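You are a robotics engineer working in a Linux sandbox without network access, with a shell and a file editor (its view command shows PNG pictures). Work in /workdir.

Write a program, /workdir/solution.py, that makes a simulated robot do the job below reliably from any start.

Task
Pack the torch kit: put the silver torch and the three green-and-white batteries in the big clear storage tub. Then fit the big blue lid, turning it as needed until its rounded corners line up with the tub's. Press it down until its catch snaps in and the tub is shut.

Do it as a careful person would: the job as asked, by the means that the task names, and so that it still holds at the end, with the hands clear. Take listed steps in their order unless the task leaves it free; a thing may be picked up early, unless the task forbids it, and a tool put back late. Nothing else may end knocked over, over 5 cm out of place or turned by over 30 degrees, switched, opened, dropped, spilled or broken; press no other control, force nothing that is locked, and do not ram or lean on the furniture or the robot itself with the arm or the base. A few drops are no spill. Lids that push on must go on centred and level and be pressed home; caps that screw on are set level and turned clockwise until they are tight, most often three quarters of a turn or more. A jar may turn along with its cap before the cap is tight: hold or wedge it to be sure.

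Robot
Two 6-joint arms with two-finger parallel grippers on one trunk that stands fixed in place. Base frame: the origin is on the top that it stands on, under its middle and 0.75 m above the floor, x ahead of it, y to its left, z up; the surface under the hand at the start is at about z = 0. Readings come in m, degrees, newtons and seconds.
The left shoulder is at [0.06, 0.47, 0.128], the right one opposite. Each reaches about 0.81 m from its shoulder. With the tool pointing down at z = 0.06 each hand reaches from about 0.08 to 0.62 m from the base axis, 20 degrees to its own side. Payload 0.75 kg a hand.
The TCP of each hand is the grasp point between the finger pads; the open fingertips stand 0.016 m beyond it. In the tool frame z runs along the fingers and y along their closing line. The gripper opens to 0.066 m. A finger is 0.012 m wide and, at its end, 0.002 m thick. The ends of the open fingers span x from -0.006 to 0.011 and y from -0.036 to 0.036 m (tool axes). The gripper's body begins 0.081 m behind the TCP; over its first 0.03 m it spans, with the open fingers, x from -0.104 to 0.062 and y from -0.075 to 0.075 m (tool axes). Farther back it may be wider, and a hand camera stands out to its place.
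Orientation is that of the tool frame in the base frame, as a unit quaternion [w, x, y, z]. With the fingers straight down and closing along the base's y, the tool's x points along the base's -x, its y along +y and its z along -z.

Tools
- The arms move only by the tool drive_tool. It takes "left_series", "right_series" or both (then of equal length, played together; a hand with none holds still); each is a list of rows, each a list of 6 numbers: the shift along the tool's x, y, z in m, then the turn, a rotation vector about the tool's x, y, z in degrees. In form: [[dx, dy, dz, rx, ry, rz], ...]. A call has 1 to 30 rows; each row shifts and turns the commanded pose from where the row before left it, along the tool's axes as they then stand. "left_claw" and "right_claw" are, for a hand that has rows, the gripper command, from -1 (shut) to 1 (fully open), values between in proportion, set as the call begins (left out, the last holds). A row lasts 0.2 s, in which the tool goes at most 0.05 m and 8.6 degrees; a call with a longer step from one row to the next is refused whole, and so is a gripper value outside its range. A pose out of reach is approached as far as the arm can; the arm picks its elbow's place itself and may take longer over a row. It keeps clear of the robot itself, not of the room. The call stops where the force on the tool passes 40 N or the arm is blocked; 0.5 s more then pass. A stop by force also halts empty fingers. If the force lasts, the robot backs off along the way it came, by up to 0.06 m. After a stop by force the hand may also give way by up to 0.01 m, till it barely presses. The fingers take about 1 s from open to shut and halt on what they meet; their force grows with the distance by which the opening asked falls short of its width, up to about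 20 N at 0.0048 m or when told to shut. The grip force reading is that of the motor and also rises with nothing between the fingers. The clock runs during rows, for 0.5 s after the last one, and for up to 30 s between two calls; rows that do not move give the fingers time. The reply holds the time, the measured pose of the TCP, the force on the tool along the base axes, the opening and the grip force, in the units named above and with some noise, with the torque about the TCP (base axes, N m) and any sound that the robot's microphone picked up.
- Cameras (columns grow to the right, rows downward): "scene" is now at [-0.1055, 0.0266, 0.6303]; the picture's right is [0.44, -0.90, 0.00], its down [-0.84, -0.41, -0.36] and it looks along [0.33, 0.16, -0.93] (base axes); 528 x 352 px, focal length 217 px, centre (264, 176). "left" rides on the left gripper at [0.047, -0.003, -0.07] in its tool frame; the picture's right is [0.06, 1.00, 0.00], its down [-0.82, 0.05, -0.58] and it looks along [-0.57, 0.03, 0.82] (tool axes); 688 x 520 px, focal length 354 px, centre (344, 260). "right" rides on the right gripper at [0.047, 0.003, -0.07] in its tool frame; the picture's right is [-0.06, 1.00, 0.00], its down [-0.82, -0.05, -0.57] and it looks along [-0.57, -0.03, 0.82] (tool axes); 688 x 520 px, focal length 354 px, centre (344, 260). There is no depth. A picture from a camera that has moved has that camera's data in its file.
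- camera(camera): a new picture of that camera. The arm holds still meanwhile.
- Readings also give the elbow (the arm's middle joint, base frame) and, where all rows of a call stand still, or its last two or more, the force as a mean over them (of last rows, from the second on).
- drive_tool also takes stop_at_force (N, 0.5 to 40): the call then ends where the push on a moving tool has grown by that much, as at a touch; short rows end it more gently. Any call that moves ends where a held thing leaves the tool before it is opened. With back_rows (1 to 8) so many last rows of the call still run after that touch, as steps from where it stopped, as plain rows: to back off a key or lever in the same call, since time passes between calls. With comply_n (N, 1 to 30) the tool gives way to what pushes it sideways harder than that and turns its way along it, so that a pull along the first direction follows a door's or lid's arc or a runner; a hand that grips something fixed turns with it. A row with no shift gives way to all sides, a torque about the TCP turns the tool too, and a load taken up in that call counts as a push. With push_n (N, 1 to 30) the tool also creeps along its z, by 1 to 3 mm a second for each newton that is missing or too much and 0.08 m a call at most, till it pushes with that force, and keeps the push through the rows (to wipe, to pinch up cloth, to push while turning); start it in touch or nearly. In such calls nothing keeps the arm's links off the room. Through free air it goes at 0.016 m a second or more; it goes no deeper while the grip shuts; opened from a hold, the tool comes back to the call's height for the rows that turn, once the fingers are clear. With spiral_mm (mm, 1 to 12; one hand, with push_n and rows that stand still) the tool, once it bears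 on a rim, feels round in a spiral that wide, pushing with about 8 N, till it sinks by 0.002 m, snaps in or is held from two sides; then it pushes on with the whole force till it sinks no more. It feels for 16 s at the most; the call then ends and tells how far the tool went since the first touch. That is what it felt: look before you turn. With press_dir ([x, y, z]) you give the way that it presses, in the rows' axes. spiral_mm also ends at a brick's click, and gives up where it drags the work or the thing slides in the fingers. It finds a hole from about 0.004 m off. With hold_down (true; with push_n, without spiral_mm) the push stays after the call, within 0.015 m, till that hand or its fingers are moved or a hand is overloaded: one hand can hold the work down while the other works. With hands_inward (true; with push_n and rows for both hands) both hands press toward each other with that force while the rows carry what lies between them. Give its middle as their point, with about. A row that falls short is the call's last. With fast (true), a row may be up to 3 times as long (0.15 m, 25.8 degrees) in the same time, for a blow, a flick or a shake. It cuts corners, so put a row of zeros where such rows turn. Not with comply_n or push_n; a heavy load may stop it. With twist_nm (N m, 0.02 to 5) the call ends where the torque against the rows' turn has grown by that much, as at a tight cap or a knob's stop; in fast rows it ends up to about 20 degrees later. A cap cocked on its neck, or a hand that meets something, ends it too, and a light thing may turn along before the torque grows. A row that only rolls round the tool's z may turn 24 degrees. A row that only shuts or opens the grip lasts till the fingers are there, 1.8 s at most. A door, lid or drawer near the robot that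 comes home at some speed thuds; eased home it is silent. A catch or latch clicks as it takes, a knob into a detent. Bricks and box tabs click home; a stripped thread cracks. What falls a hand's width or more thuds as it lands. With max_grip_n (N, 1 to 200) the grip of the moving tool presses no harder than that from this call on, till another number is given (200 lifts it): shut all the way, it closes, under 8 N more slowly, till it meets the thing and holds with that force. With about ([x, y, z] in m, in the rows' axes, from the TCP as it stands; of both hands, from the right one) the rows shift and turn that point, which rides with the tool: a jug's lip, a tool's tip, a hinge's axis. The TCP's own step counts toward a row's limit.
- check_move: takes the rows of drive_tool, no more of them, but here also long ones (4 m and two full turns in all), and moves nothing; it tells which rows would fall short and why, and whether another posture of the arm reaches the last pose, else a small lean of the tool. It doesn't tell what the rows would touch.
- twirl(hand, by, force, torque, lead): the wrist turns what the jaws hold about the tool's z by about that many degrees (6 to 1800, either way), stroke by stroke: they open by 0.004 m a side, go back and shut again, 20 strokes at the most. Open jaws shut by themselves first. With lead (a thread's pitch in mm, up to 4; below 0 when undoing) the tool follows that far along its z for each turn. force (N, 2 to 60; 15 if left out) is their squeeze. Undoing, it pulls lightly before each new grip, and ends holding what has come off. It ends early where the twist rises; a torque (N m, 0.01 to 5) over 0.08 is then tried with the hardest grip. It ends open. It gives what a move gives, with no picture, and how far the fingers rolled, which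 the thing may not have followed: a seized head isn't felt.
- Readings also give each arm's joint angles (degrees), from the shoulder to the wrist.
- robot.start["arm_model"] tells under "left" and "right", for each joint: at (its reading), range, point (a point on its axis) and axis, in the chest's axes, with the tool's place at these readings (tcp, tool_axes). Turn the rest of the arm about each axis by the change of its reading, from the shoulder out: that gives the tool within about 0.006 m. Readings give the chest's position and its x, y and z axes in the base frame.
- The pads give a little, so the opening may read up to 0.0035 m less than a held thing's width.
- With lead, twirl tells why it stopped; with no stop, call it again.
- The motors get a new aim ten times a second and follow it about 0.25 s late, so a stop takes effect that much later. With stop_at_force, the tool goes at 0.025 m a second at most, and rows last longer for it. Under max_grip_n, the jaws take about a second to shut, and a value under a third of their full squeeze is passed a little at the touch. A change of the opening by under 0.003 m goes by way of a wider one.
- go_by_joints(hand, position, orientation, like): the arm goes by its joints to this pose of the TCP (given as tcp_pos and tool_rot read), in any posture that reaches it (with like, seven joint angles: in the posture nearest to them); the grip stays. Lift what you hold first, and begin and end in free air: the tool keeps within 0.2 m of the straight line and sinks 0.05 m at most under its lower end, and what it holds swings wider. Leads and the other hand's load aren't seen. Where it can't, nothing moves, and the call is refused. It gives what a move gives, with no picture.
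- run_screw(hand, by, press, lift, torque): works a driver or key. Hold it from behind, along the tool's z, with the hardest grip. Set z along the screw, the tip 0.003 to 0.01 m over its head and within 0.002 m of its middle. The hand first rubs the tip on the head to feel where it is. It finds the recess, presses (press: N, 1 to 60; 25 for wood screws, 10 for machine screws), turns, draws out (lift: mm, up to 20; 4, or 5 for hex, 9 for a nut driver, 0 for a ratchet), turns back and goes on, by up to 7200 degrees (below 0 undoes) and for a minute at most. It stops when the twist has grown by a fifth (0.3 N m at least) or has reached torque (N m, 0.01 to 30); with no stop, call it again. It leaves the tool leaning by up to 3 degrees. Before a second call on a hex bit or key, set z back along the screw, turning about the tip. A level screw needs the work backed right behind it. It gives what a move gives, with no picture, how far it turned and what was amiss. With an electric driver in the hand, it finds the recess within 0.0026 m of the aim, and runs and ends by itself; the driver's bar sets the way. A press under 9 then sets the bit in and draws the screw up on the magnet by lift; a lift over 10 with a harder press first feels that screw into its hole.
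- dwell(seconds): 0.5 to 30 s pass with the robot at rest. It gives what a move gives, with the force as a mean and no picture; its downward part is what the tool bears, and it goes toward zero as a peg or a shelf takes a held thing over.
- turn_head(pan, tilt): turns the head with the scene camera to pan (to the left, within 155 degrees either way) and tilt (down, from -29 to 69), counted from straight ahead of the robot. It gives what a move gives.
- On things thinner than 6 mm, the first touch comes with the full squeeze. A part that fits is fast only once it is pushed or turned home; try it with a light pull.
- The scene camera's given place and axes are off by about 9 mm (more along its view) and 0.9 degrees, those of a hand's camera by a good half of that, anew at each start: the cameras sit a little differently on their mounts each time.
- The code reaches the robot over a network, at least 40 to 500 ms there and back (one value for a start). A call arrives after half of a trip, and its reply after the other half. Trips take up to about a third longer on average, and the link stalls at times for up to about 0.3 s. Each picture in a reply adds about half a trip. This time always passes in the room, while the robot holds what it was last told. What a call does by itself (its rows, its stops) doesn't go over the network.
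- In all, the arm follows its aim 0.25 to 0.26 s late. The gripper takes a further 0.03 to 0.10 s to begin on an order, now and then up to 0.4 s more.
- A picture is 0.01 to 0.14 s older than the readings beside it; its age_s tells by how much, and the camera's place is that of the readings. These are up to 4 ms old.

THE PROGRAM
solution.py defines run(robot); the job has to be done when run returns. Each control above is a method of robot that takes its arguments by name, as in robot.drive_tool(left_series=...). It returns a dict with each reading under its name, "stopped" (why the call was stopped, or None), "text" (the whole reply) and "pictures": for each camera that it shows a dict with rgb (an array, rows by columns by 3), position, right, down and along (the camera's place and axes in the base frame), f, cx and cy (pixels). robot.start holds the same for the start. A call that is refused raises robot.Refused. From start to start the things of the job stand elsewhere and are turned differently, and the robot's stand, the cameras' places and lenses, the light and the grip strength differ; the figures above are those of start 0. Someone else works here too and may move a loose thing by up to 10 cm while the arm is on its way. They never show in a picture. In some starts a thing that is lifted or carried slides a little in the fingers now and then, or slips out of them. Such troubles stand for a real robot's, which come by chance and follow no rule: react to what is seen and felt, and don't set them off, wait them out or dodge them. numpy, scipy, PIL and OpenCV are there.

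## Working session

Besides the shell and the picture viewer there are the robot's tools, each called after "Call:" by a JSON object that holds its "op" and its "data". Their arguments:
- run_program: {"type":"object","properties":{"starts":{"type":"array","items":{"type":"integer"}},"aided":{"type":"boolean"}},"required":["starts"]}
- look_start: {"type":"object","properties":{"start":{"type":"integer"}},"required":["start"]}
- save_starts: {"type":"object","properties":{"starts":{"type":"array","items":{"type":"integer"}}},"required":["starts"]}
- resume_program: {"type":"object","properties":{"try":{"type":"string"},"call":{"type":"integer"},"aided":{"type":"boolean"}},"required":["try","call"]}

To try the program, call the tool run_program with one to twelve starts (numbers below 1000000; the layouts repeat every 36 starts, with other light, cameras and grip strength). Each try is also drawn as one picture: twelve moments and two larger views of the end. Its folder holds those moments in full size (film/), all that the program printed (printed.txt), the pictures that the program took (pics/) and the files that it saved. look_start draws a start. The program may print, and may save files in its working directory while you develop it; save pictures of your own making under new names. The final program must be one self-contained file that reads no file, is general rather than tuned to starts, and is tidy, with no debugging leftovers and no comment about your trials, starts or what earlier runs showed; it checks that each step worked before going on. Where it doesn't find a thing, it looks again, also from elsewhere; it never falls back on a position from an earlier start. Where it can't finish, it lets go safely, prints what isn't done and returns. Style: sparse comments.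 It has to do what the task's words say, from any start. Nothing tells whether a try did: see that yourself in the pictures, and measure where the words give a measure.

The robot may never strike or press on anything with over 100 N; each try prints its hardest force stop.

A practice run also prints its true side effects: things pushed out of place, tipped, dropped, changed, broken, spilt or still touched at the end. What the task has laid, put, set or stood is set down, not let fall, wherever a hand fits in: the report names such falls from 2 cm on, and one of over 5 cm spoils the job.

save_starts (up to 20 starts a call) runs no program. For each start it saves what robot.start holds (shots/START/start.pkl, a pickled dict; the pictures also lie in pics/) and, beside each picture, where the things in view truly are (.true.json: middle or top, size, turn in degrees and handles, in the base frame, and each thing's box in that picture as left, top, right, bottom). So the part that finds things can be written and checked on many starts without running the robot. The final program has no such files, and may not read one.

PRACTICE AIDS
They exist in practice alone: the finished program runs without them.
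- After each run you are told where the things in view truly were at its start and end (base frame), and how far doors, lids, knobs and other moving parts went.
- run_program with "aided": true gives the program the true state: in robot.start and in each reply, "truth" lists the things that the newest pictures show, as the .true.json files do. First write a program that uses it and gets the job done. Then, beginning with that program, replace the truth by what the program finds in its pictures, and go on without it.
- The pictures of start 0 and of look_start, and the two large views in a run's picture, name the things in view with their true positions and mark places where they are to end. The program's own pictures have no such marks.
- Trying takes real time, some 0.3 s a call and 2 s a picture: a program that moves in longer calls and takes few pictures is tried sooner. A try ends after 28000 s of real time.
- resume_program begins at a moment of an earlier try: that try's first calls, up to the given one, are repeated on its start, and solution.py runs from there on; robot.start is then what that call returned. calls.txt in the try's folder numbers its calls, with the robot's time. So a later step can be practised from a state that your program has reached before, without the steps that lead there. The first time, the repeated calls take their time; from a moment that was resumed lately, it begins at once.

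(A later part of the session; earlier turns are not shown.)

```bash
cd /workdir; cp dev/keep/sol_045.py solution.py; for s in 131 138 140 136; do echo "== $s"; grep -E "Setback|BUG|left out|tub moved|pinch|locate|room:" runs/046_start$s/log.txt | sed 's/  */ /g' | cut -c1-170; done; grep -B8 -A3 "Setback" runs/046_start138/log.txt | sed 's/  */ /g' | cut -c1-200
```

```text
== 131
[ 113 #44] tub moved 0.1 ['s'] () tub at [208. -47. -0.] err [-2.6 0.6 -0. ] yaw 1.0 sc 204.00
[ 251 #113] tub moved 8.9 ['l', 's'] (0.005,) tub at [207. -39. 0.] err [-2.4 -0.2 0. ] yaw 0.6 sc 178.00
[ 386 #179] tub moved 6.4 ['l', 's'] (0.005,) tub at [205. -33. 0.] err [-4.6 0.7 0. ] yaw -0.2 sc 147.00
[ 424 #195] tub moved 6.4 ['r'] (0.005,) tub at [209. -38. 0.] err [-2.6 0. 0. ] yaw 0.0 sc 204.00
[ 431 #197] room: wall-tub 213 tub at [209. -38. 0.] err [-2.6 0. 0. ] yaw 0.0 sc 204.00
[ 431 #197] pinch right elbow 141 c0.8 lean 24 roll 12 [ -3.6 -122.8 20.7] aside [-15. 15. 0.] seat right elbow 103 c0.3 lean 24 roll 11 [ -22. -120.8 120.7]
== 138
[ 102 #46] tub moved 1.6 ['s'] () tub at [275. 61. 0.] err [ 9.2 -0.7 0. ] yaw 0.2 sc 177.00
[ 273 #148] tub moved 8.6 ['l', 's'] (0.005,) tub at [276. 56. 0.] err [ 5.8 -0. 0. ] yaw 1.5 sc 150.00
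[ 354 #189] tub moved 5.2 ['l', 's'] (0.005,) tub at [274. 56. 0.] err [ 4.6 -0.2 0. ] yaw -0.6 sc 135.00
[ 367 #194] tub moved 6.3 ['l', 's'] (0.005,) tub at [279. 55. 0.] err [ 9.6 -1. 0. ] yaw -1.5 sc 161.00
[ 379 #198] tub moved 6.6 ['l', 's'] (0.005,) tub at [273. 56. 0.] err [ 4.5 -0.3 0. ] yaw -2.5 sc 134.00
[ 409 #215] tub moved 6.9 ['s'] (0.002,) tub at [278. 55. 0.] err [ 9.4 -1. 0. ] yaw -1.1 sc 145.00
[ 409 #215] room: wall-tub 154 tub at [278. 55. 0.] err [ 9.4 -1. 0. ] yaw -1.1 sc 145.00
[ 409 #215] pinch right elbow 116 c0.3 lean 30 roll 11 [-122.6 6.3 20.6] aside [0. 0. 0.] seat right elbow 84 c1.1 lean 30 roll 11 [ -11.1 -122.2 120.6]
[ 427 #227] Setback: the lid is not under the hand
[ 446 #236] locate lid at [ 255. -273. 0.] err [ 7.7 -2.9 0. ] yaw 0.1 sc 147.00 tilt 0 [{'name': 'blue tub lid', 'centre': [0.247, -0.27, 0.007], 'size': [0.257, 0.257, 
[ 451 #239] room: wall-tub 154 tub at [278. 55. 0.] err [ 9.4 -1. 0. ] yaw -1.1 sc 145.00
[ 451 #239] pinch right elbow 116 c0.3 lean 30 roll 12 [-122.6 6.4 20.6] aside [0. 0. 0.] seat right elbow 84 c1.1 lean 30 roll 12 [ -11.1 -122.2 120.6]
[ 459 #243] tub moved 8.5 ['l', 's'] (0.005,) tub at [278. 59. -0.] err [ 8.6 2.7 -0. ] yaw 2.2 sc 172.00
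== 140
[ 127 #48] tub moved 0.2 ['s'] () tub at [294. -99. -0.] err [ 3.7 1.7 -0. ] yaw 0.5 sc 171.00
[ 527 #227] tub moved 5.1 ['l', 's'] (0.005,) tub at [ 293. -104. -0.] err [ 4.3 1.4 -0. ] yaw 1.0 sc 137.00
[ 629 #275] room: wall-tub 133 tub at [ 293. -104. -0.] err [ 4.3 1.4 -0. ] yaw 1.0 sc 137.00
[ 629 #275] pinch right elbow 137 c0.5 lean 24 roll 12 [ -5.1 -122.7 20.7] aside [-6. 27. 0.] seat right elbow 108 c0.2 lean 24 roll 11 [ -2.9 -122.8 120.7]
== 136
[ 107 #45] tub moved 0.6 ['s'] () tub at [287. -46. 0.] err [-3.2 -0.8 0. ] yaw 0.2 sc 188.00
[ 365 #152] tub moved 5.7 ['l', 's'] (0.005,) tub at [287. -51. 0.] err [-2.8 -1.6 0. ] yaw 0.9 sc 173.00
[ 535 #232] tub moved 6.9 ['r'] (0.005,) tub at [285. -48. 0.] err [-4.3 1.4 0. ] yaw -1.3 sc 147.00
[ 542 #234] tub moved 4.3 ['s'] (0.002,) tub at [286. -50. 0.] err [-3. -0.8 0. ] yaw 0.0 sc 144.00
[ 542 #234] room: wall-tub 137 tub at [286. -50. 0.] err [-3. -0.8 0. ] yaw 0.0 sc 144.00
[ 542 #234] pinch right elbow 141 c0.5 lean 24 roll 12 [ -3.3 -122.8 20.7] aside [-9. 18. 0.] seat right elbow 101 c0.2 lean 24 roll 11 [ -5. -122.7 120.7]
[ 367 #194] tub moved 6.3 ['l', 's'] (0.005,) tub at [279. 55. 0.] err [ 9.6 -1. 0. ] yaw -1.5 sc 161.00
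[ 379 #198] tub moved 6.6 ['l', 's'] (0.005,) tub at [273. 56. 0.] err [ 4.5 -0.3 0. ] yaw -2.5 sc 134.00
[ 394 #209] laid pos-plan [0.9 0.1 2. ] lean 12 F [-3.8, 6.0, 3.3]
[ 402 #213] stock hidden 0 ['battery at [241. 13. 7.] err [ 6.1 -0.4 -4. ] yaw -3.2 sc 0.84', 'battery at [322. 104. 7.] err [10. -4. -4.] yaw -5.2 sc 0.78', 'battery at [276. 118. 7.] err [10.4 0.5 -
[ 409 #215] tub moved 6.9 ['s'] (0.002,) tub at [278. 55. 0.] err [ 9.4 -1. 0. ] yaw -1.1 sc 145.00
[ 409 #215] room: wall-tub 154 tub at [278. 55. 0.] err [ 9.4 -1. 0. ] yaw -1.1 sc 145.00
[ 409 #215] pinch right elbow 116 c0.3 lean 30 roll 11 [-122.6 6.3 20.6] aside [0. 0. 0.] seat right elbow 84 c1.1 lean 30 roll 11 [ -11.1 -122.2 120.6]
[ 416 #219] reference [ 0.7 0.2 -1.7] [ 0.6 -0.8 -0. ] 241.0
[ 427 #227] Setback: the lid is not under the hand
[ 427 #227] recover
[ 446 #236] locate lid at [ 255. -273. 0.] err [ 7.7 -2.9 0. ] yaw 0.1 sc 147.00 tilt 0 [{'name': 'blue tub lid', 'centre': [0.247, -0.27, 0.007], 'size': [0.257, 0.257, 0.014], 'yaw': -90.0, 'tilt': 
[ 451 #239] room: wall-tub 154 tub at [278. 55. 0.] err [ 9.4 -1. 0. ] yaw -1.1 sc 145.00
```

```bash
cd /workdir && cmp solution.py dev/keep/sol_045.py && wc -l solution.py && ls runs | tail -30 && for s in 130 139; do echo == $s; cat runs/045_start$s/printed.txt; done
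```

```text
2042 solution.py
043_start43
043_start44
043_start45
043_start72
044_start119
044_start120
044_start121
044_start122
044_start123
044_start124
044_start125
044_start126
044_start127
044_start128
045_start129
045_start130
045_start131
045_start132
045_start133
045_start134
045_start135
045_start136
045_start137
045_start138
045_start139
045_start140
046_start131
046_start136
046_start138
046_start140
== 130
Setback: stopped in row 11 (right hand): the held thing left the tool; the commanded pose is now the measured one
The tub is shut.
== 139
Setback: stopped in row 1 (right hand): the held thing left the tool; the commanded pose is now the measured one
The tub is shut.
```

Call:
{"op": "run_program", "data": {"starts": [141,142,143,144,145,146,147,148,149,150,151,152]}}

```text
start 141: the program ran to its end; ended at 707 s after 343 calls; force stops 0; side effects: none; picture: runs/047_start141/film.png
truly, at the start (base frame, m): torch middle [0.205, 0.044, 0.022], turned 16.0 degrees; clear storage tub middle [0.29, -0.139, 0.054], turned -90.0 degrees; battery middle [0.123, 0.229, 0.007], turned -84.0 degrees; battery middle [0.343, 0.156, 0.007], turned 160.0 degrees; battery middle [0.158, 0.158, 0.007], turned 138.0 degrees; eraser middle [0.34, 0.241, 0.006], turned -90.0 degrees; blue tub lid middle [0.29, -0.429, 0.007], turned -90.0 degrees
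truly, at the end (base frame, m): torch middle [0.274, -0.139, 0.026], turned 43.0 degrees; clear storage tub middle [0.288, -0.137, 0.054], turned -88.0 degrees; battery middle [0.272, -0.202, 0.011], turned 129.0 degrees; battery middle [0.253, -0.082, 0.011], turned 148.0 degrees; surface spray bottle middle [0.325, 0.52, 0.112], turned 0.0 degrees; battery middle [0.345, -0.638, 0.011], turned -90.0 degrees; pink battery box lid middle [0.37, -0.659, 0.028], turned to -0.0 degrees (shut 0.0, open 110.0); blue tub lid middle [0.288, -0.137, 0.107], turned -89.0 degrees; pink battery box middle [0.37, -0.659, 0.011], turned -90.0 degrees; eraser middle [0.34, 0.241, 0.006], turned -90.0 degrees; battery middle [0.396, -0.648, 0.011], turned -89.0 degrees; battery middle [0.369, -0.685, 0.011], turned -93.0 degrees
truly, parts that move: pink battery box lid turns from 0 (shut) to 110 (open) degrees: -0 at the start, -0 to -0 on the way, -0 at the end; surface spray bottle trigger turns from 0 (shut) to 20 (open) degrees: -0 at the start, -0 to -0 on the way, -0 at the end; catch slides from 0 (shut) to 2 (open) mm: -0 at the start, -0 to -0 on the way, -0 at the end
The tub is shut.

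start 142: the program ran to its end; ended at 867 s after 426 calls; force stops 0; side effects: none; picture: runs/047_start142/film.png
truly, at the start (base frame, m): torch middle [0.28, 0.037, 0.022], turned -90.0 degrees; clear storage tub middle [0.29, -0.163, 0.054], turned -90.0 degrees; battery middle [0.148, 0.127, 0.007], turned -88.0 degrees; battery middle [0.35, 0.121, 0.007], turned 97.0 degrees; battery middle [0.12, 0.245, 0.007], turned 46.0 degrees; eraser middle [0.34, 0.217, 0.006], turned -90.0 degrees; blue tub lid middle [0.29, -0.453, 0.007], turned -90.0 degrees
truly, at the end (base frame, m): torch middle [0.286, -0.164, 0.025], turned -131.0 degrees; clear storage tub middle [0.285, -0.161, 0.054], turned -87.0 degrees; surface spray bottle trigger middle [0.294, 0.52, 0.18], turned to -0.0 degrees (shut 0.0, open 20.0); surface spray bottle middle [0.325, 0.52, 0.112], turned 0.0 degrees; gift box lid middle [0.26, 0.72, 0.087], turned -84.0 degrees; battery middle [0.345, -0.638, 0.011], turned -90.0 degrees; pink battery box lid middle [0.37, -0.659, 0.028], turned to -0.0 degrees (shut 0.0, open 110.0); gift box middle [0.26, 0.72, 0.039], turned -84.0 degrees; blue tub lid middle [0.285, -0.161, 0.107], turned -86.0 degrees; pink battery box middle [0.37, -0.659, 0.011], turned -90.0 degrees; battery middle [0.396, -0.648, 0.011], turned -89.0 degrees; battery middle [0.369, -0.685, 0.011], turned -93.0 degrees; eraser middle [0.34, 0.217, 0.006], turned -90.0 degrees
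truly, parts that move: pink battery box lid turns from 0 (shut) to 110 (open) degrees: -0 at the start, -0 to -0 on the way, -0 at the end; surface spray bottle trigger turns from 0 (shut) to 20 (open) degrees: -0 at the start, -0 to -0 on the way, -0 at the end; catch slides from 0 (shut) to 2 (open) mm: -0 at the start, -0 to -0 on the way, -0 at the end
Setback: stopped in row 22 (right hand): the held thing left the tool; the commanded pose is now the measured one
The tub is shut.

start 143: the program ran to its end; ended at 740 s after 395 calls; force stops 0; side effects: none; picture: runs/047_start143/film.png
truly, at the start (base frame, m): torch middle [0.279, 0.219, 0.022], turned 23.0 degrees; clear storage tub middle [0.203, 0.02, 0.054], turned -90.0 degrees; battery middle [0.125, 0.225, 0.007], turned 78.0 degrees; battery middle [0.154, 0.421, 0.007], turned 37.0 degrees; battery middle [0.081, 0.384, 0.007], turned -94.0 degrees; surface spray bottle trigger middle [0.244, 0.57, 0.18], turned to -0.0 degrees (shut 0.0, open 20.0); surface spray bottle middle [0.275, 0.57, 0.112], turned 0.0 degrees; gift box lid middle [0.21, 0.77, 0.087], turned -84.0 degrees; blue tub lid middle [0.203, -0.27, 0.007], turned -90.0 degrees; gift box middle [0.21, 0.77, 0.039], turned -84.0 degrees; eraser middle [0.253, 0.4, 0.006], turned -90.0 degrees
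truly, at the end (base frame, m): torch middle [0.206, 0.026, 0.026], turned 50.0 degrees; clear storage tub middle [0.21, 0.024, 0.054], turned -89.0 degrees; surface spray bottle trigger middle [0.244, 0.57, 0.18], turned to -0.0 degrees (shut 0.0, open 20.0); surface spray bottle middle [0.275, 0.57, 0.112], turned 0.0 degrees; eraser middle [0.253, 0.4, 0.006], turned -90.0 degrees; battery middle [0.294, -0.588, 0.011], turned -90.0 degrees; pink battery box lid middle [0.32, -0.61, 0.028], turned to -0.0 degrees (shut 0.0, open 110.0); pink battery box middle [0.32, -0.61, 0.011], turned -90.0 degrees; battery middle [0.346, -0.598, 0.011], turned -89.0 degrees; battery middle [0.319, -0.635, 0.011], turned -93.0 degrees; gift box lid middle [0.21, 0.77, 0.087], turned -84.0 degrees; gift box middle [0.21, 0.77, 0.039], turned -84.0 degrees
truly, parts that move: surface spray bottle trigger turns from 0 (shut) to 20 (open) degrees: -0 at the start, -0 to -0 on the way, -0 at the end; pink battery box lid turns from 0 (shut) to 110 (open) degrees: -0 at the start, -0 to -0 on the way, -0 at the end
The tub is shut.

start 144: the program ran to its end; ended at 717 s after 397 calls; force stops 0; side effects: none; picture: runs/047_start144/film.png
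truly, at the start (base frame, m): torch middle [0.141, 0.281, 0.022], turned 89.0 degrees; clear storage tub middle [0.247, 0.041, 0.054], turned -93.0 degrees; battery middle [0.058, 0.32, 0.007], turned -109.0 degrees; battery middle [0.225, 0.232, 0.007], turned 167.0 degrees; battery middle [0.156, 0.462, 0.007], turned 139.0 degrees; blue tub lid middle [0.173, -0.27, 0.007], turned -90.0 degrees
truly, at the end (base frame, m): clear storage tub middle [0.249, 0.035, 0.054], turned -92.0 degrees; surface spray bottle trigger middle [0.294, 0.57, 0.18], turned to -0.0 degrees (shut 0.0, open 20.0); surface spray bottle middle [0.325, 0.57, 0.112], turned 0.0 degrees; eraser middle [0.223, 0.4, 0.006], turned -90.0 degrees; battery middle [0.344, -0.588, 0.011], turned -90.0 degrees; pink battery box lid middle [0.37, -0.61, 0.028], turned to -0.0 degrees (shut 0.0, open 110.0); pink battery box middle [0.37, -0.61, 0.011], turned -90.0 degrees; battery middle [0.396, -0.598, 0.011], turned -89.0 degrees; battery middle [0.369, -0.635, 0.011], turned -93.0 degrees; gift box lid middle [0.26, 0.77, 0.087], turned -84.0 degrees; gift box middle [0.26, 0.77, 0.039], turned -84.0 degrees
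truly, parts that move: surface spray bottle trigger turns from 0 (shut) to 20 (open) degrees: -0 at the start, -0 to -0 on the way, -0 at the end; pink battery box lid turns from 0 (shut) to 110 (open) degrees: -0 at the start, -0 to -0 on the way, -0 at the end
Setback: the torch is not under the hand
Setback: no torch where one was expected
The tub is shut.

start 145: the program ran to its end; ended at 784 s after 358 calls; force stops 0; side effects: none; picture: runs/047_start145/film.png
truly, at the start (base frame, m): torch middle [0.231, 0.256, 0.022], turned -16.0 degrees; clear storage tub middle [0.191, 0.07, 0.054], turned -90.0 degrees; battery middle [0.047, 0.389, 0.007], turned 8.0 degrees; battery middle [0.309, 0.468, 0.007], turned -41.0 degrees; battery middle [0.184, 0.393, 0.007], turned 54.0 degrees; blue tub lid middle [0.191, -0.22, 0.007], turned -90.0 degrees
truly, at the end (base frame, m): clear storage tub middle [0.19, 0.067, 0.054], turned -89.0 degrees; eraser middle [0.241, 0.45, 0.006], turned -90.0 degrees; surface spray bottle middle [0.325, 0.62, 0.112], turned 0.0 degrees; battery middle [0.344, -0.538, 0.011], turned -90.0 degrees; pink battery box lid middle [0.37, -0.56, 0.028], turned to -0.0 degrees (shut 0.0, open 110.0); pink battery box middle [0.37, -0.56, 0.011], turned -90.0 degrees; battery middle [0.369, -0.585, 0.011], turned -93.0 degrees; battery middle [0.396, -0.548, 0.011], turned -89.0 degrees; gift box lid middle [0.26, 0.82, 0.087], turned -84.0 degrees; blue tub lid middle [0.191, 0.068, 0.107], turned -89.0 degrees
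truly, parts that move: pink battery box lid turns from 0 (shut) to 110 (open) degrees: -0 at the start, -0 to -0 on the way, -0 at the end; surface spray bottle trigger turns from 0 (shut) to 20 (open) degrees: -0 at the start, -0 to -0 on the way, -0 at the end
The tub is shut.

start 146: the program ran to its end; ended at 498 s after 268 calls; force stops 0; side effects: none; picture: runs/047_start146/film.png
truly, at the start (base frame, m): torch middle [0.25, 0.295, 0.022], turned -103.0 degrees; clear storage tub middle [0.29, 0.069, 0.054], turned -90.0 degrees; battery middle [0.167, 0.317, 0.007], turned -136.0 degrees; battery middle [0.37, 0.333, 0.007], turned -126.0 degrees; battery middle [0.196, 0.455, 0.007], turned -127.0 degrees; surface spray bottle trigger middle [0.294, 0.57, 0.18], turned to -0.0 degrees (shut 0.0, open 20.0); surface spray bottle middle [0.325, 0.57, 0.112], turned 0.0 degrees; eraser middle [0.34, 0.449, 0.006], turned -90.0 degrees; pink battery box lid middle [0.37, -0.609, 0.028], turned to -0.0 degrees (shut 0.0, open 110.0); battery middle [0.345, -0.588, 0.011], turned -90.0 degrees; battery middle [0.396, -0.598, 0.011], turned -89.0 degrees; pink battery box middle [0.37, -0.609, 0.011], turned -90.0 degrees; battery middle [0.369, -0.635, 0.011], turned -93.0 degrees; blue tub lid middle [0.29, -0.221, 0.007], turned -90.0 degrees; gift box lid middle [0.26, 0.77, 0.087], turned -84.0 degrees
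truly, at the end (base frame, m): torch middle [0.276, 0.067, 0.026], turned -41.0 degrees; clear storage tub middle [0.293, 0.073, 0.054], turned -91.0 degrees; battery middle [0.252, 0.012, 0.011], turned -35.0 degrees; surface spray bottle trigger middle [0.294, 0.57, 0.18], turned to -0.0 degrees (shut 0.0, open 20.0); surface spray bottle middle [0.325, 0.57, 0.112], turned 0.0 degrees; eraser middle [0.34, 0.449, 0.006], turned -90.0 degrees; battery middle [0.345, -0.588, 0.011], turned -90.0 degrees; pink battery box lid middle [0.37, -0.609, 0.028], turned to -0.0 degrees (shut 0.0, open 110.0); pink battery box middle [0.37, -0.609, 0.011], turned -90.0 degrees; battery middle [0.396, -0.598, 0.011], turned -89.0 degrees; battery middle [0.369, -0.635, 0.011], turned -93.0 degrees; gift box lid middle [0.26, 0.77, 0.087], turned -84.0 degrees; gift box middle [0.26, 0.77, 0.039], turned -84.0 degrees
truly, parts that move: surface spray bottle trigger turns from 0 (shut) to 20 (open) degrees: -0 at the start, -0 to -0 on the way, -0 at the end; pink battery box lid turns from 0 (shut) to 110 (open) degrees: -0 at the start, -0 to -0 on the way, -0 at the end
The tub is shut.

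start 147: the program ran to its end; ended at 375 s after 205 calls; force stops 0; side effects: none; picture: runs/047_start147/film.png
truly, at the start (base frame, m): torch middle [0.239, 0.113, 0.022], turned 95.0 degrees; clear storage tub middle [0.29, -0.117, 0.054], turned -90.0 degrees; battery middle [0.168, 0.061, 0.007], turned -150.0 degrees; battery middle [0.295, 0.214, 0.007], turned -78.0 degrees; battery middle [0.252, 0.302, 0.007], turned 87.0 degrees; eraser middle [0.34, 0.263, 0.006], turned -90.0 degrees; blue tub lid middle [0.29, -0.407, 0.007], turned -90.0 degrees
truly, at the end (base frame, m): torch middle [0.158, 0.173, 0.019], turned 103.0 degrees; clear storage tub middle [0.29, -0.117, 0.054], turned -90.0 degrees; battery middle [0.168, 0.061, 0.007], turned -150.0 degrees; battery middle [0.295, 0.214, 0.007], turned -78.0 degrees; battery middle [0.252, 0.302, 0.007], turned 87.0 degrees; surface spray bottle trigger middle [0.294, 0.57, 0.18], turned to -0.0 degrees (shut 0.0, open 20.0); surface spray bottle middle [0.325, 0.57, 0.112], turned 0.0 degrees; blue tub lid middle [0.29, -0.407, 0.007], turned -90.0 degrees; battery middle [0.344, -0.588, 0.011], turned -90.0 degrees; pink battery box lid middle [0.37, -0.61, 0.028], turned to -0.0 degrees (shut 0.0, open 110.0); pink battery box middle [0.37, -0.61, 0.011], turned -90.0 degrees; battery middle [0.396, -0.598, 0.011], turned -89.0 degrees; battery middle [0.369, -0.635, 0.011], turned -93.0 degrees; eraser middle [0.34, 0.263, 0.006], turned -90.0 degrees; gift box middle [0.26, 0.77, 0.039], turned -84.0 degrees
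truly, parts that move: pink battery box lid turns from 0 (shut) to 110 (open) degrees: -0 at the start, -0 to -0 on the way, -0 at the end; surface spray bottle trigger turns from 0 (shut) to 20 (open) degrees: -0 at the start, -0 to -0 on the way, -0 at the end
me down on something
Setback: the fingers came down on something
Setback: drive_tool was refused: row 1 steps farther than a row can; nothing moved
Setback: drive_tool was refused: row 1 steps farther than a row can; nothing moved
Setback: drive_tool was refused: row 1 steps farther than a row can; nothing moved
Setback: drive_tool was refused: row 1 steps farther than a row can; nothing moved
Setback: drive_tool was refused: row 1 steps farther than a row can; nothing moved
Setback: drive_tool was refused: row 1 steps farther than a row can; nothing moved
Setback: drive_tool was refused: row 1 steps farther than a row can; nothing moved
Setback: drive_tool was refused: row 1 steps farther than a row can; nothing moved
Setback: drive_tool was refused: row 1 steps farther than a row can; nothing moved
Setback: drive_tool was refused: row 1 steps farther than a row can; nothing moved
Setback: drive_tool was refused: row 1 steps farther than a row can; nothing moved
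Setback: drive_tool was refused: row 1 steps farther than a row can; nothing moved
Setback: drive_tool was refused: row 1 steps farther than a row can; nothing moved
Setback: drive_tool was refused: row 1 steps farther than a row can; nothing moved
Setback: drive_tool was refused: row 1 steps farther than a row can; nothing moved
Setback: drive_tool was refused: row 1 steps farther than a row can; nothing moved
Setback: drive_tool was refused: row 1 steps farther than a row can; nothing moved
Setback: drive_tool was refused: row 1 steps farther than a row can; nothing moved
Setback: drive_tool was refused: row 1 steps farther than a row can; nothing moved
Setback: drive_tool was refused: row 1 steps farther than a row can; nothing moved
Setback: drive_tool was refused: row 1 steps farther than a row can; nothing moved
Setback: drive_tool was refused: row 1 steps farther than a row can; nothing moved
Setback: drive_tool was refused: row 1 steps farther than a row can; nothing moved
Setback: drive_tool was refused: row 1 steps farther than a row can; nothing moved
Setback: drive_tool was refused: row 1 steps farther than a row can; nothing moved
Setback: drive_tool was refused: row 1 steps farther than a row can; nothing moved
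Setback: drive_tool was refused: row 1 steps farther than a row can; nothing moved
Could not let go: drive_tool was refused: row 1 steps farther than a row can; nothing moved
Not done: 1 x torch not in the tub
Not done: 3 x battery not in the tub
Not done: the tub is not shut

start 148: the program ran to its end; ended at 772 s after 361 calls; force stops 0; side effects: none; picture: runs/047_start148/film.png
truly, at the start (base frame, m): torch middle [0.174, 0.22, 0.022], turned -90.0 degrees; clear storage tub middle [0.184, 0.02, 0.054], turned -90.0 degrees; battery middle [0.074, 0.186, 0.007], turned -155.0 degrees; battery middle [0.253, 0.333, 0.007], turned -20.0 degrees; battery middle [-0.001, 0.387, 0.007], turned 116.0 degrees; blue tub lid middle [0.184, -0.27, 0.007], turned -90.0 degrees
truly, at the end (base frame, m): torch middle [0.187, 0.031, 0.026], turned -136.0 degrees; clear storage tub middle [0.183, 0.032, 0.054], turned -88.0 degrees; surface spray bottle trigger middle [0.294, 0.57, 0.18], turned to -0.0 degrees (shut 0.0, open 20.0); surface spray bottle middle [0.325, 0.57, 0.112], turned 0.0 degrees; eraser middle [0.234, 0.4, 0.006], turned -90.0 degrees; battery middle [0.344, -0.588, 0.011], turned -90.0 degrees; pink battery box lid middle [0.37, -0.61, 0.028], turned to -0.0 degrees (shut 0.0, open 110.0); pink battery box middle [0.37, -0.61, 0.011], turned -90.0 degrees; gift box lid middle [0.26, 0.77, 0.087], turned -84.0 degrees; battery middle [0.369, -0.635, 0.011], turned -93.0 degrees; battery middle [0.396, -0.598, 0.011], turned -89.0 degrees; gift box middle [0.26, 0.77, 0.039], turned -84.0 degrees
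truly, parts that move: surface spray bottle trigger turns from 0 (shut) to 20 (open) degrees: -0 at the start, -0 to -0 on the way, -0 at the end; pink battery box lid turns from 0 (shut) to 110 (open) degrees: -0 at the start, -0 to -0 on the way, -0 at the end
The tub is shut.

start 149: the program ran to its end; ended at 922 s after 503 calls; force stops 0; side effects: none; picture: runs/047_start149/film.png
truly, at the start (base frame, m): torch middle [0.25, 0.284, 0.022], turned 63.0 degrees; clear storage tub middle [0.24, 0.062, 0.054], turned -90.0 degrees; battery middle [0.096, 0.374, 0.007], turned 59.0 degrees; battery middle [0.145, 0.337, 0.007], turned -82.0 degrees; battery middle [0.16, 0.449, 0.007], turned 52.0 degrees; surface spray bottle trigger middle [0.244, 0.57, 0.18], turned to -0.0 degrees (shut 0.0, open 20.0); surface spray bottle middle [0.275, 0.57, 0.112], turned 0.0 degrees; gift box lid middle [0.21, 0.77, 0.087], turned -84.0 degrees; pink battery box lid middle [0.32, -0.609, 0.028], turned to -0.0 degrees (shut 0.0, open 110.0); battery middle [0.295, -0.588, 0.011], turned -90.0 degrees; battery middle [0.319, -0.635, 0.011], turned -93.0 degrees; gift box middle [0.21, 0.77, 0.039], turned -84.0 degrees; pink battery box middle [0.32, -0.609, 0.011], turned -90.0 degrees; battery middle [0.346, -0.598, 0.011], turned -89.0 degrees; eraser middle [0.29, 0.442, 0.006], turned -90.0 degrees
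truly, at the end (base frame, m): clear storage tub middle [0.242, 0.056, 0.054], turned -89.0 degrees; surface spray bottle trigger middle [0.244, 0.57, 0.18], turned to -0.0 degrees (shut 0.0, open 20.0); surface spray bottle middle [0.275, 0.57, 0.112], turned 0.0 degrees; eraser middle [0.29, 0.442, 0.006], turned -90.0 degrees; battery middle [0.295, -0.588, 0.011], turned -90.0 degrees; pink battery box lid middle [0.32, -0.609, 0.028], turned to -0.0 degrees (shut 0.0, open 110.0); pink battery box middle [0.32, -0.609, 0.011], turned -90.0 degrees; battery middle [0.346, -0.598, 0.011], turned -89.0 degrees; battery middle [0.319, -0.635, 0.011], turned -93.0 degrees; gift box lid middle [0.21, 0.77, 0.087], turned -84.0 degrees; gift box middle [0.21, 0.77, 0.039], turned -84.0 degrees
truly, parts that move: surface spray bottle trigger turns from 0 (shut) to 20 (open) degrees: -0 at the start, -0 to -0 on the way, -0 at the end; pink battery box lid turns from 0 (shut) to 110 (open) degrees: -0 at the start, -0 to -0 on the way, -0 at the end
The tub is shut.

start 150: the program ran to its end; ended at 694 s after 361 calls; force stops 0; side effects: none; picture: runs/047_start150/film.png
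truly, at the start (base frame, m): torch middle [0.231, 0.139, 0.022], turned 47.0 degrees; clear storage tub middle [0.29, -0.08, 0.054], turned -90.0 degrees; battery middle [0.108, 0.202, 0.007], turned -67.0 degrees; battery middle [0.271, 0.286, 0.007], turned 160.0 degrees; battery middle [0.17, 0.259, 0.007], turned -30.0 degrees; eraser middle [0.34, 0.3, 0.006], turned -90.0 degrees; blue tub lid middle [0.29, -0.37, 0.007], turned -90.0 degrees; surface spray bottle middle [0.325, 0.57, 0.112], turned 0.0 degrees
truly, at the end (base frame, m): torch middle [0.296, -0.097, 0.026], turned 35.0 degrees; clear storage tub middle [0.29, -0.079, 0.054], turned -90.0 degrees; battery middle [0.339, -0.138, 0.011], turned -66.0 degrees; battery middle [0.265, -0.046, 0.011], turned 92.0 degrees; surface spray bottle middle [0.325, 0.57, 0.112], turned 0.0 degrees; battery middle [0.344, -0.588, 0.011], turned -90.0 degrees; pink battery box lid middle [0.37, -0.61, 0.028], turned to -0.0 degrees (shut 0.0, open 110.0); eraser middle [0.34, 0.3, 0.006], turned -90.0 degrees; pink battery box middle [0.37, -0.61, 0.011], turned -90.0 degrees; battery middle [0.396, -0.598, 0.011], turned -89.0 degrees; battery middle [0.369, -0.635, 0.011], turned -93.0 degrees; gift box middle [0.26, 0.77, 0.039], turned -84.0 degrees
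truly, parts that move: pink battery box lid turns from 0 (shut) to 110 (open) degrees: -0 at the start, -0 to -0 on the way, -0 at the end; surface spray bottle trigger turns from 0 (shut) to 20 (open) degrees: -0 at the start, -0 to -0 on the way, -0 at the end
The tub is shut.

start 151: the program ran to its end; ended at 668 s after 335 calls; force stops 0; side effects: none; picture: runs/047_start151/film.png
truly, at the start (base frame, m): torch middle [0.317, 0.338, 0.022], turned 178.0 degrees; clear storage tub middle [0.29, 0.141, 0.054], turned -90.0 degrees; battery middle [0.169, 0.376, 0.007], turned -152.0 degrees; battery middle [0.296, 0.456, 0.007], turned -167.0 degrees; battery middle [0.172, 0.544, 0.007], turned 29.0 degrees; pink battery box lid middle [0.37, -0.559, 0.028], turned to -0.0 degrees (shut 0.0, open 110.0); battery middle [0.345, -0.538, 0.011], turned -90.0 degrees; battery middle [0.396, -0.548, 0.011], turned -89.0 degrees; pink battery box middle [0.37, -0.559, 0.011], turned -90.0 degrees; battery middle [0.369, -0.585, 0.011], turned -93.0 degrees; surface spray bottle trigger middle [0.294, 0.62, 0.18], turned to -0.0 degrees (shut 0.0, open 20.0); eraser middle [0.34, 0.521, 0.006], turned -90.0 degrees
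truly, at the end (base frame, m): clear storage tub middle [0.289, 0.141, 0.054], turned -89.0 degrees; battery middle [0.244, 0.184, 0.011], turned -22.0 degrees; surface spray bottle trigger middle [0.294, 0.62, 0.18], turned to -0.0 degrees (shut 0.0, open 20.0); surface spray bottle middle [0.325, 0.62, 0.112], turned 0.0 degrees; battery middle [0.345, -0.538, 0.011], turned -90.0 degrees; pink battery box lid middle [0.37, -0.559, 0.028], turned to -0.0 degrees (shut 0.0, open 110.0); eraser middle [0.34, 0.521, 0.006], turned -90.0 degrees; pink battery box middle [0.37, -0.559, 0.011], turned -90.0 degrees; battery middle [0.369, -0.585, 0.011], turned -93.0 degrees; battery middle [0.396, -0.548, 0.011], turned -89.0 degrees; blue tub lid middle [0.29, 0.141, 0.107], turned -88.0 degrees; gift box lid middle [0.26, 0.82, 0.087], turned -84.0 degrees
truly, parts that move: pink battery box lid turns from 0 (shut) to 110 (open) degrees: -0 at the start, -0 to -0 on the way, -0 at the end; surface spray bottle trigger turns from 0 (shut) to 20 (open) degrees: -0 at the start, -0 to -0 on the way, -0 at the end
Setback: the torch is not under the hand
The tub is shut.

start 152: the program ran to its end; ended at 729 s after 314 calls; force stops 0; side effects: none; picture: runs/047_start152/film.png
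truly, at the start (base frame, m): torch middle [0.101, 0.228, 0.022], turned -2.0 degrees; clear storage tub middle [0.209, 0.023, 0.054], turned -88.0 degrees; battery middle [0.041, 0.334, 0.007], turned -16.0 degrees; battery middle [0.318, 0.194, 0.007], turned -35.0 degrees; battery middle [0.237, 0.409, 0.007], turned 114.0 degrees; surface spray bottle trigger middle [0.244, 0.52, 0.18], turned to -0.0 degrees (shut 0.0, open 20.0); pink battery box lid middle [0.32, -0.659, 0.028], turned to -0.0 degrees (shut 0.0, open 110.0); eraser middle [0.29, 0.396, 0.006], turned -90.0 degrees; battery middle [0.295, -0.638, 0.011], turned -90.0 degrees; battery middle [0.319, -0.685, 0.011], turned -93.0 degrees; surface spray bottle middle [0.275, 0.52, 0.112], turned 0.0 degrees; pink battery box middle [0.32, -0.659, 0.011], turned -90.0 degrees; battery middle [0.346, -0.648, 0.011], turned -89.0 degrees
truly, at the end (base frame, m): torch middle [0.215, 0.028, 0.026], turned -132.0 degrees; clear storage tub middle [0.207, 0.028, 0.054], turned -88.0 degrees; battery middle [0.173, 0.07, 0.011], turned 45.0 degrees; surface spray bottle trigger middle [0.244, 0.52, 0.18], turned to -0.0 degrees (shut 0.0, open 20.0); surface spray bottle middle [0.275, 0.52, 0.112], turned 0.0 degrees; eraser middle [0.29, 0.396, 0.006], turned -90.0 degrees; gift box lid middle [0.21, 0.72, 0.087], turned -84.0 degrees; battery middle [0.295, -0.638, 0.011], turned -90.0 degrees; pink battery box lid middle [0.32, -0.659, 0.028], turned to -0.0 degrees (shut 0.0, open 110.0); gift box middle [0.21, 0.72, 0.039], turned -84.0 degrees; battery middle [0.346, -0.648, 0.011], turned -89.0 degrees; pink battery box middle [0.32, -0.659, 0.011], turned -90.0 degrees; battery middle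 [0.319, -0.685, 0.011], turned -93.0 degrees
truly, parts that move: surface spray bottle trigger turns from 0 (shut) to 20 (open) degrees: -0 at the start, -0 to -0 on the way, -0 at the end; pink battery box lid turns from 0 (shut) to 110 (open) degrees: -0 at the start, -0 to -0 on the way, -0 at the end
Setback: no place for the battery
The tub is shut.
```

```bash
cd /workdir && uniq -c runs/047_start147/printed.txt; cut -c1-260 runs/047_start147/calls.txt | sed -n 1,150p; ls runs/047_start147/pics | head -100
```

```text
      1 Setback: the torch is not under the hand
      2 Setback: the fingers came down on something
     27 Setback: drive_tool was refused: row 1 steps farther than a row can; nothing moved
      1 Could not let go: drive_tool was refused: row 1 steps farther than a row can; nothing moved
      1 Not done: 1 x torch not in the tub
      1 Not done: 3 x battery not in the tub
      1 Not done: the tub is not shut
1 6.1 s drive_tool
2 12.8 s drive_tool
3 13.9 s drive_tool
4 15.5 s turn_head
5 15.6 s camera
6 17.4 s turn_head
7 17.4 s camera
8 17.7 s camera
9 19.4 s turn_head
10 19.5 s camera
11 21.1 s turn_head
12 21.2 s camera
13 27.8 s drive_tool
14 27.9 s camera
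15 28.5 s camera
16 35.6 s drive_tool
17 39.2 s drive_tool
18 39.2 s camera
19 39.9 s camera
20 44.9 s drive_tool
21 44.9 s camera
22 49.5 s drive_tool
23 49.5 s camera
24 56.1 s drive_tool
25 56.2 s camera
26 61.3 s drive_tool
27 61.4 s camera
28 65.1 s drive_tool
29 65.1 s camera
30 72.1 s drive_tool
31 76.5 s drive_tool
32 76.6 s camera
33 83.5 s drive_tool
34 83.5 s camera
35 84.0 s camera
36 89.9 s drive_tool
37 89.9 s camera
38 94.0 s drive_tool
39 94.0 s camera
40 100.7 s drive_tool
41 100.7 s camera
42 108.0 s drive_tool
43 108.1 s camera
44 115.4 s drive_tool
45 115.4 s camera
46 122.8 s drive_tool
47 127.7 s drive_tool
48 127.8 s camera
49 129.4 s turn_head
50 129.5 s camera
51 131.3 s turn_head
52 131.3 s camera
53 131.5 s camera
54 133.2 s turn_head
55 133.2 s camera
56 133.4 s camera
57 136.0 s drive_tool
58 141.6 s drive_tool
59 141.7 s camera
60 149.6 s drive_tool
61 150.3 s drive_tool
62 156.9 s drive_tool
63 158.1 s drive_tool
64 158.2 s camera
65 162.6 s drive_tool
66 164.3 s drive_tool
67 165.9 s turn_head
68 165.9 s camera
69 167.4 s drive_tool
70 167.4 s camera
71 167.6 s camera
72 169.2 s dwell
73 171.2 s drive_tool
74 173.0 s drive_tool
75 181.3 s drive_tool
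76 183.3 s drive_tool
77 184.1 s drive_tool
78 188.2 s drive_tool
79 188.2 s camera
80 190.4 s drive_tool
81 190.4 s camera
82 198.1 s drive_tool
83 198.8 s drive_tool
84 205.4 s drive_tool
85 207.4 s drive_tool
86 207.5 s camera
87 212.1 s drive_tool
88 213.8 s drive_tool
89 213.9 s camera
90 215.4 s drive_tool
91 215.4 s camera
92 215.6 s camera
93 218.2 s drive_tool
94 219.2 s drive_tool
95 221.2 s drive_tool
96 222.9 s drive_tool
97 223.9 s drive_tool
98 225.4 s dwell
99 227.4 s drive_tool
100 235.2 s drive_tool
101 239.6 s drive_tool
102 240.3 s drive_tool
103 245.2 s drive_tool
104 245.3 s camera
105 252.8 s drive_tool
106 253.6 s drive_tool
107 260.9 s drive_tool
108 262.6 s drive_tool
109 262.7 s camera
110 267.2 s drive_tool
111 269.7 s drive_tool
112 269.8 s camera
113 271.3 s drive_tool
114 271.3 s camera
115 271.5 s camera
116 274.3 s drive_tool
117 275.9 s drive_tool
118 277.6 s drive_tool
119 278.6 s drive_tool
120 280.1 s dwell
121 282.6 s drive_tool
122 284.2 s dwell
123 285.5 s drive_tool
124 287.1 s dwell
125 288.5 s drive_tool
126 290.1 s dwell
127 291.5 s drive_tool
128 293.1 s dwell
129 294.5 s drive_tool
130 296.1 s dwell
131 297.4 s drive_tool
132 299.1 s dwell
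133 300.4 s drive_tool
134 302.0 s dwell
135 303.4 s drive_tool
136 305.0 s dwell
137 306.4 s drive_tool
138 308.0 s dwell
139 309.4 s drive_tool
140 311.0 s dwell
141 312.3 s drive_tool
142 314.0 s dwell
143 315.3 s drive_tool
144 316.9 s dwell
145 318.3 s drive_tool
146 319.9 s dwell
147 321.3 s drive_tool
148 322.9 s dwell
149 324.3 s drive_tool
150 325.9 s dwell
000_left.json
000_left.png
000_right.json
000_right.png
000_scene.json
000_scene.png
007_scene.json
007_scene.png
009_scene.json
009_scene.png
010_scene.json
010_scene.png
012_scene.json
012_scene.png
014_scene.json
014_scene.png
017_left.json
017_left.png
018_scene.json
018_scene.png
022_left.json
022_left.png
023_scene.json
023_scene.png
025_left.json
025_left.png
028_left.json
028_left.png
031_left.json
031_left.png
034_left.json
034_left.png
036_left.json
036_left.png
040_right.json
040_right.png
043_right.json
043_right.png
044_scene.json
044_scene.png
047_right.json
047_right.png
049_right.json
049_right.png
052_right.json
052_right.png
055_right.json
055_right.png
058_right.json
058_right.png
062_scene.json
062_scene.png
064_scene.json
064_scene.png
066_scene.json
066_scene.png
067_scene.json
067_scene.png
069_scene.json
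069_scene.png
070_scene.json
070_scene.png
074_left.json
074_left.png
081_right.json
081_right.png
085_scene.json
085_scene.png
087_scene.json
087_scene.png
088_right.json
088_right.png
097_left.json
097_left.png
099_left.json
099_left.png
105_right.json
105_right.png
109_scene.json
109_scene.png
111_scene.json
111_scene.png
112_right.json
112_right.png
126_left.json
126_left.png
132_right.json
132_right.png
136_scene.json
136_scene.png
138_scene.json
138_scene.png
139_right.json
139_right.png
```

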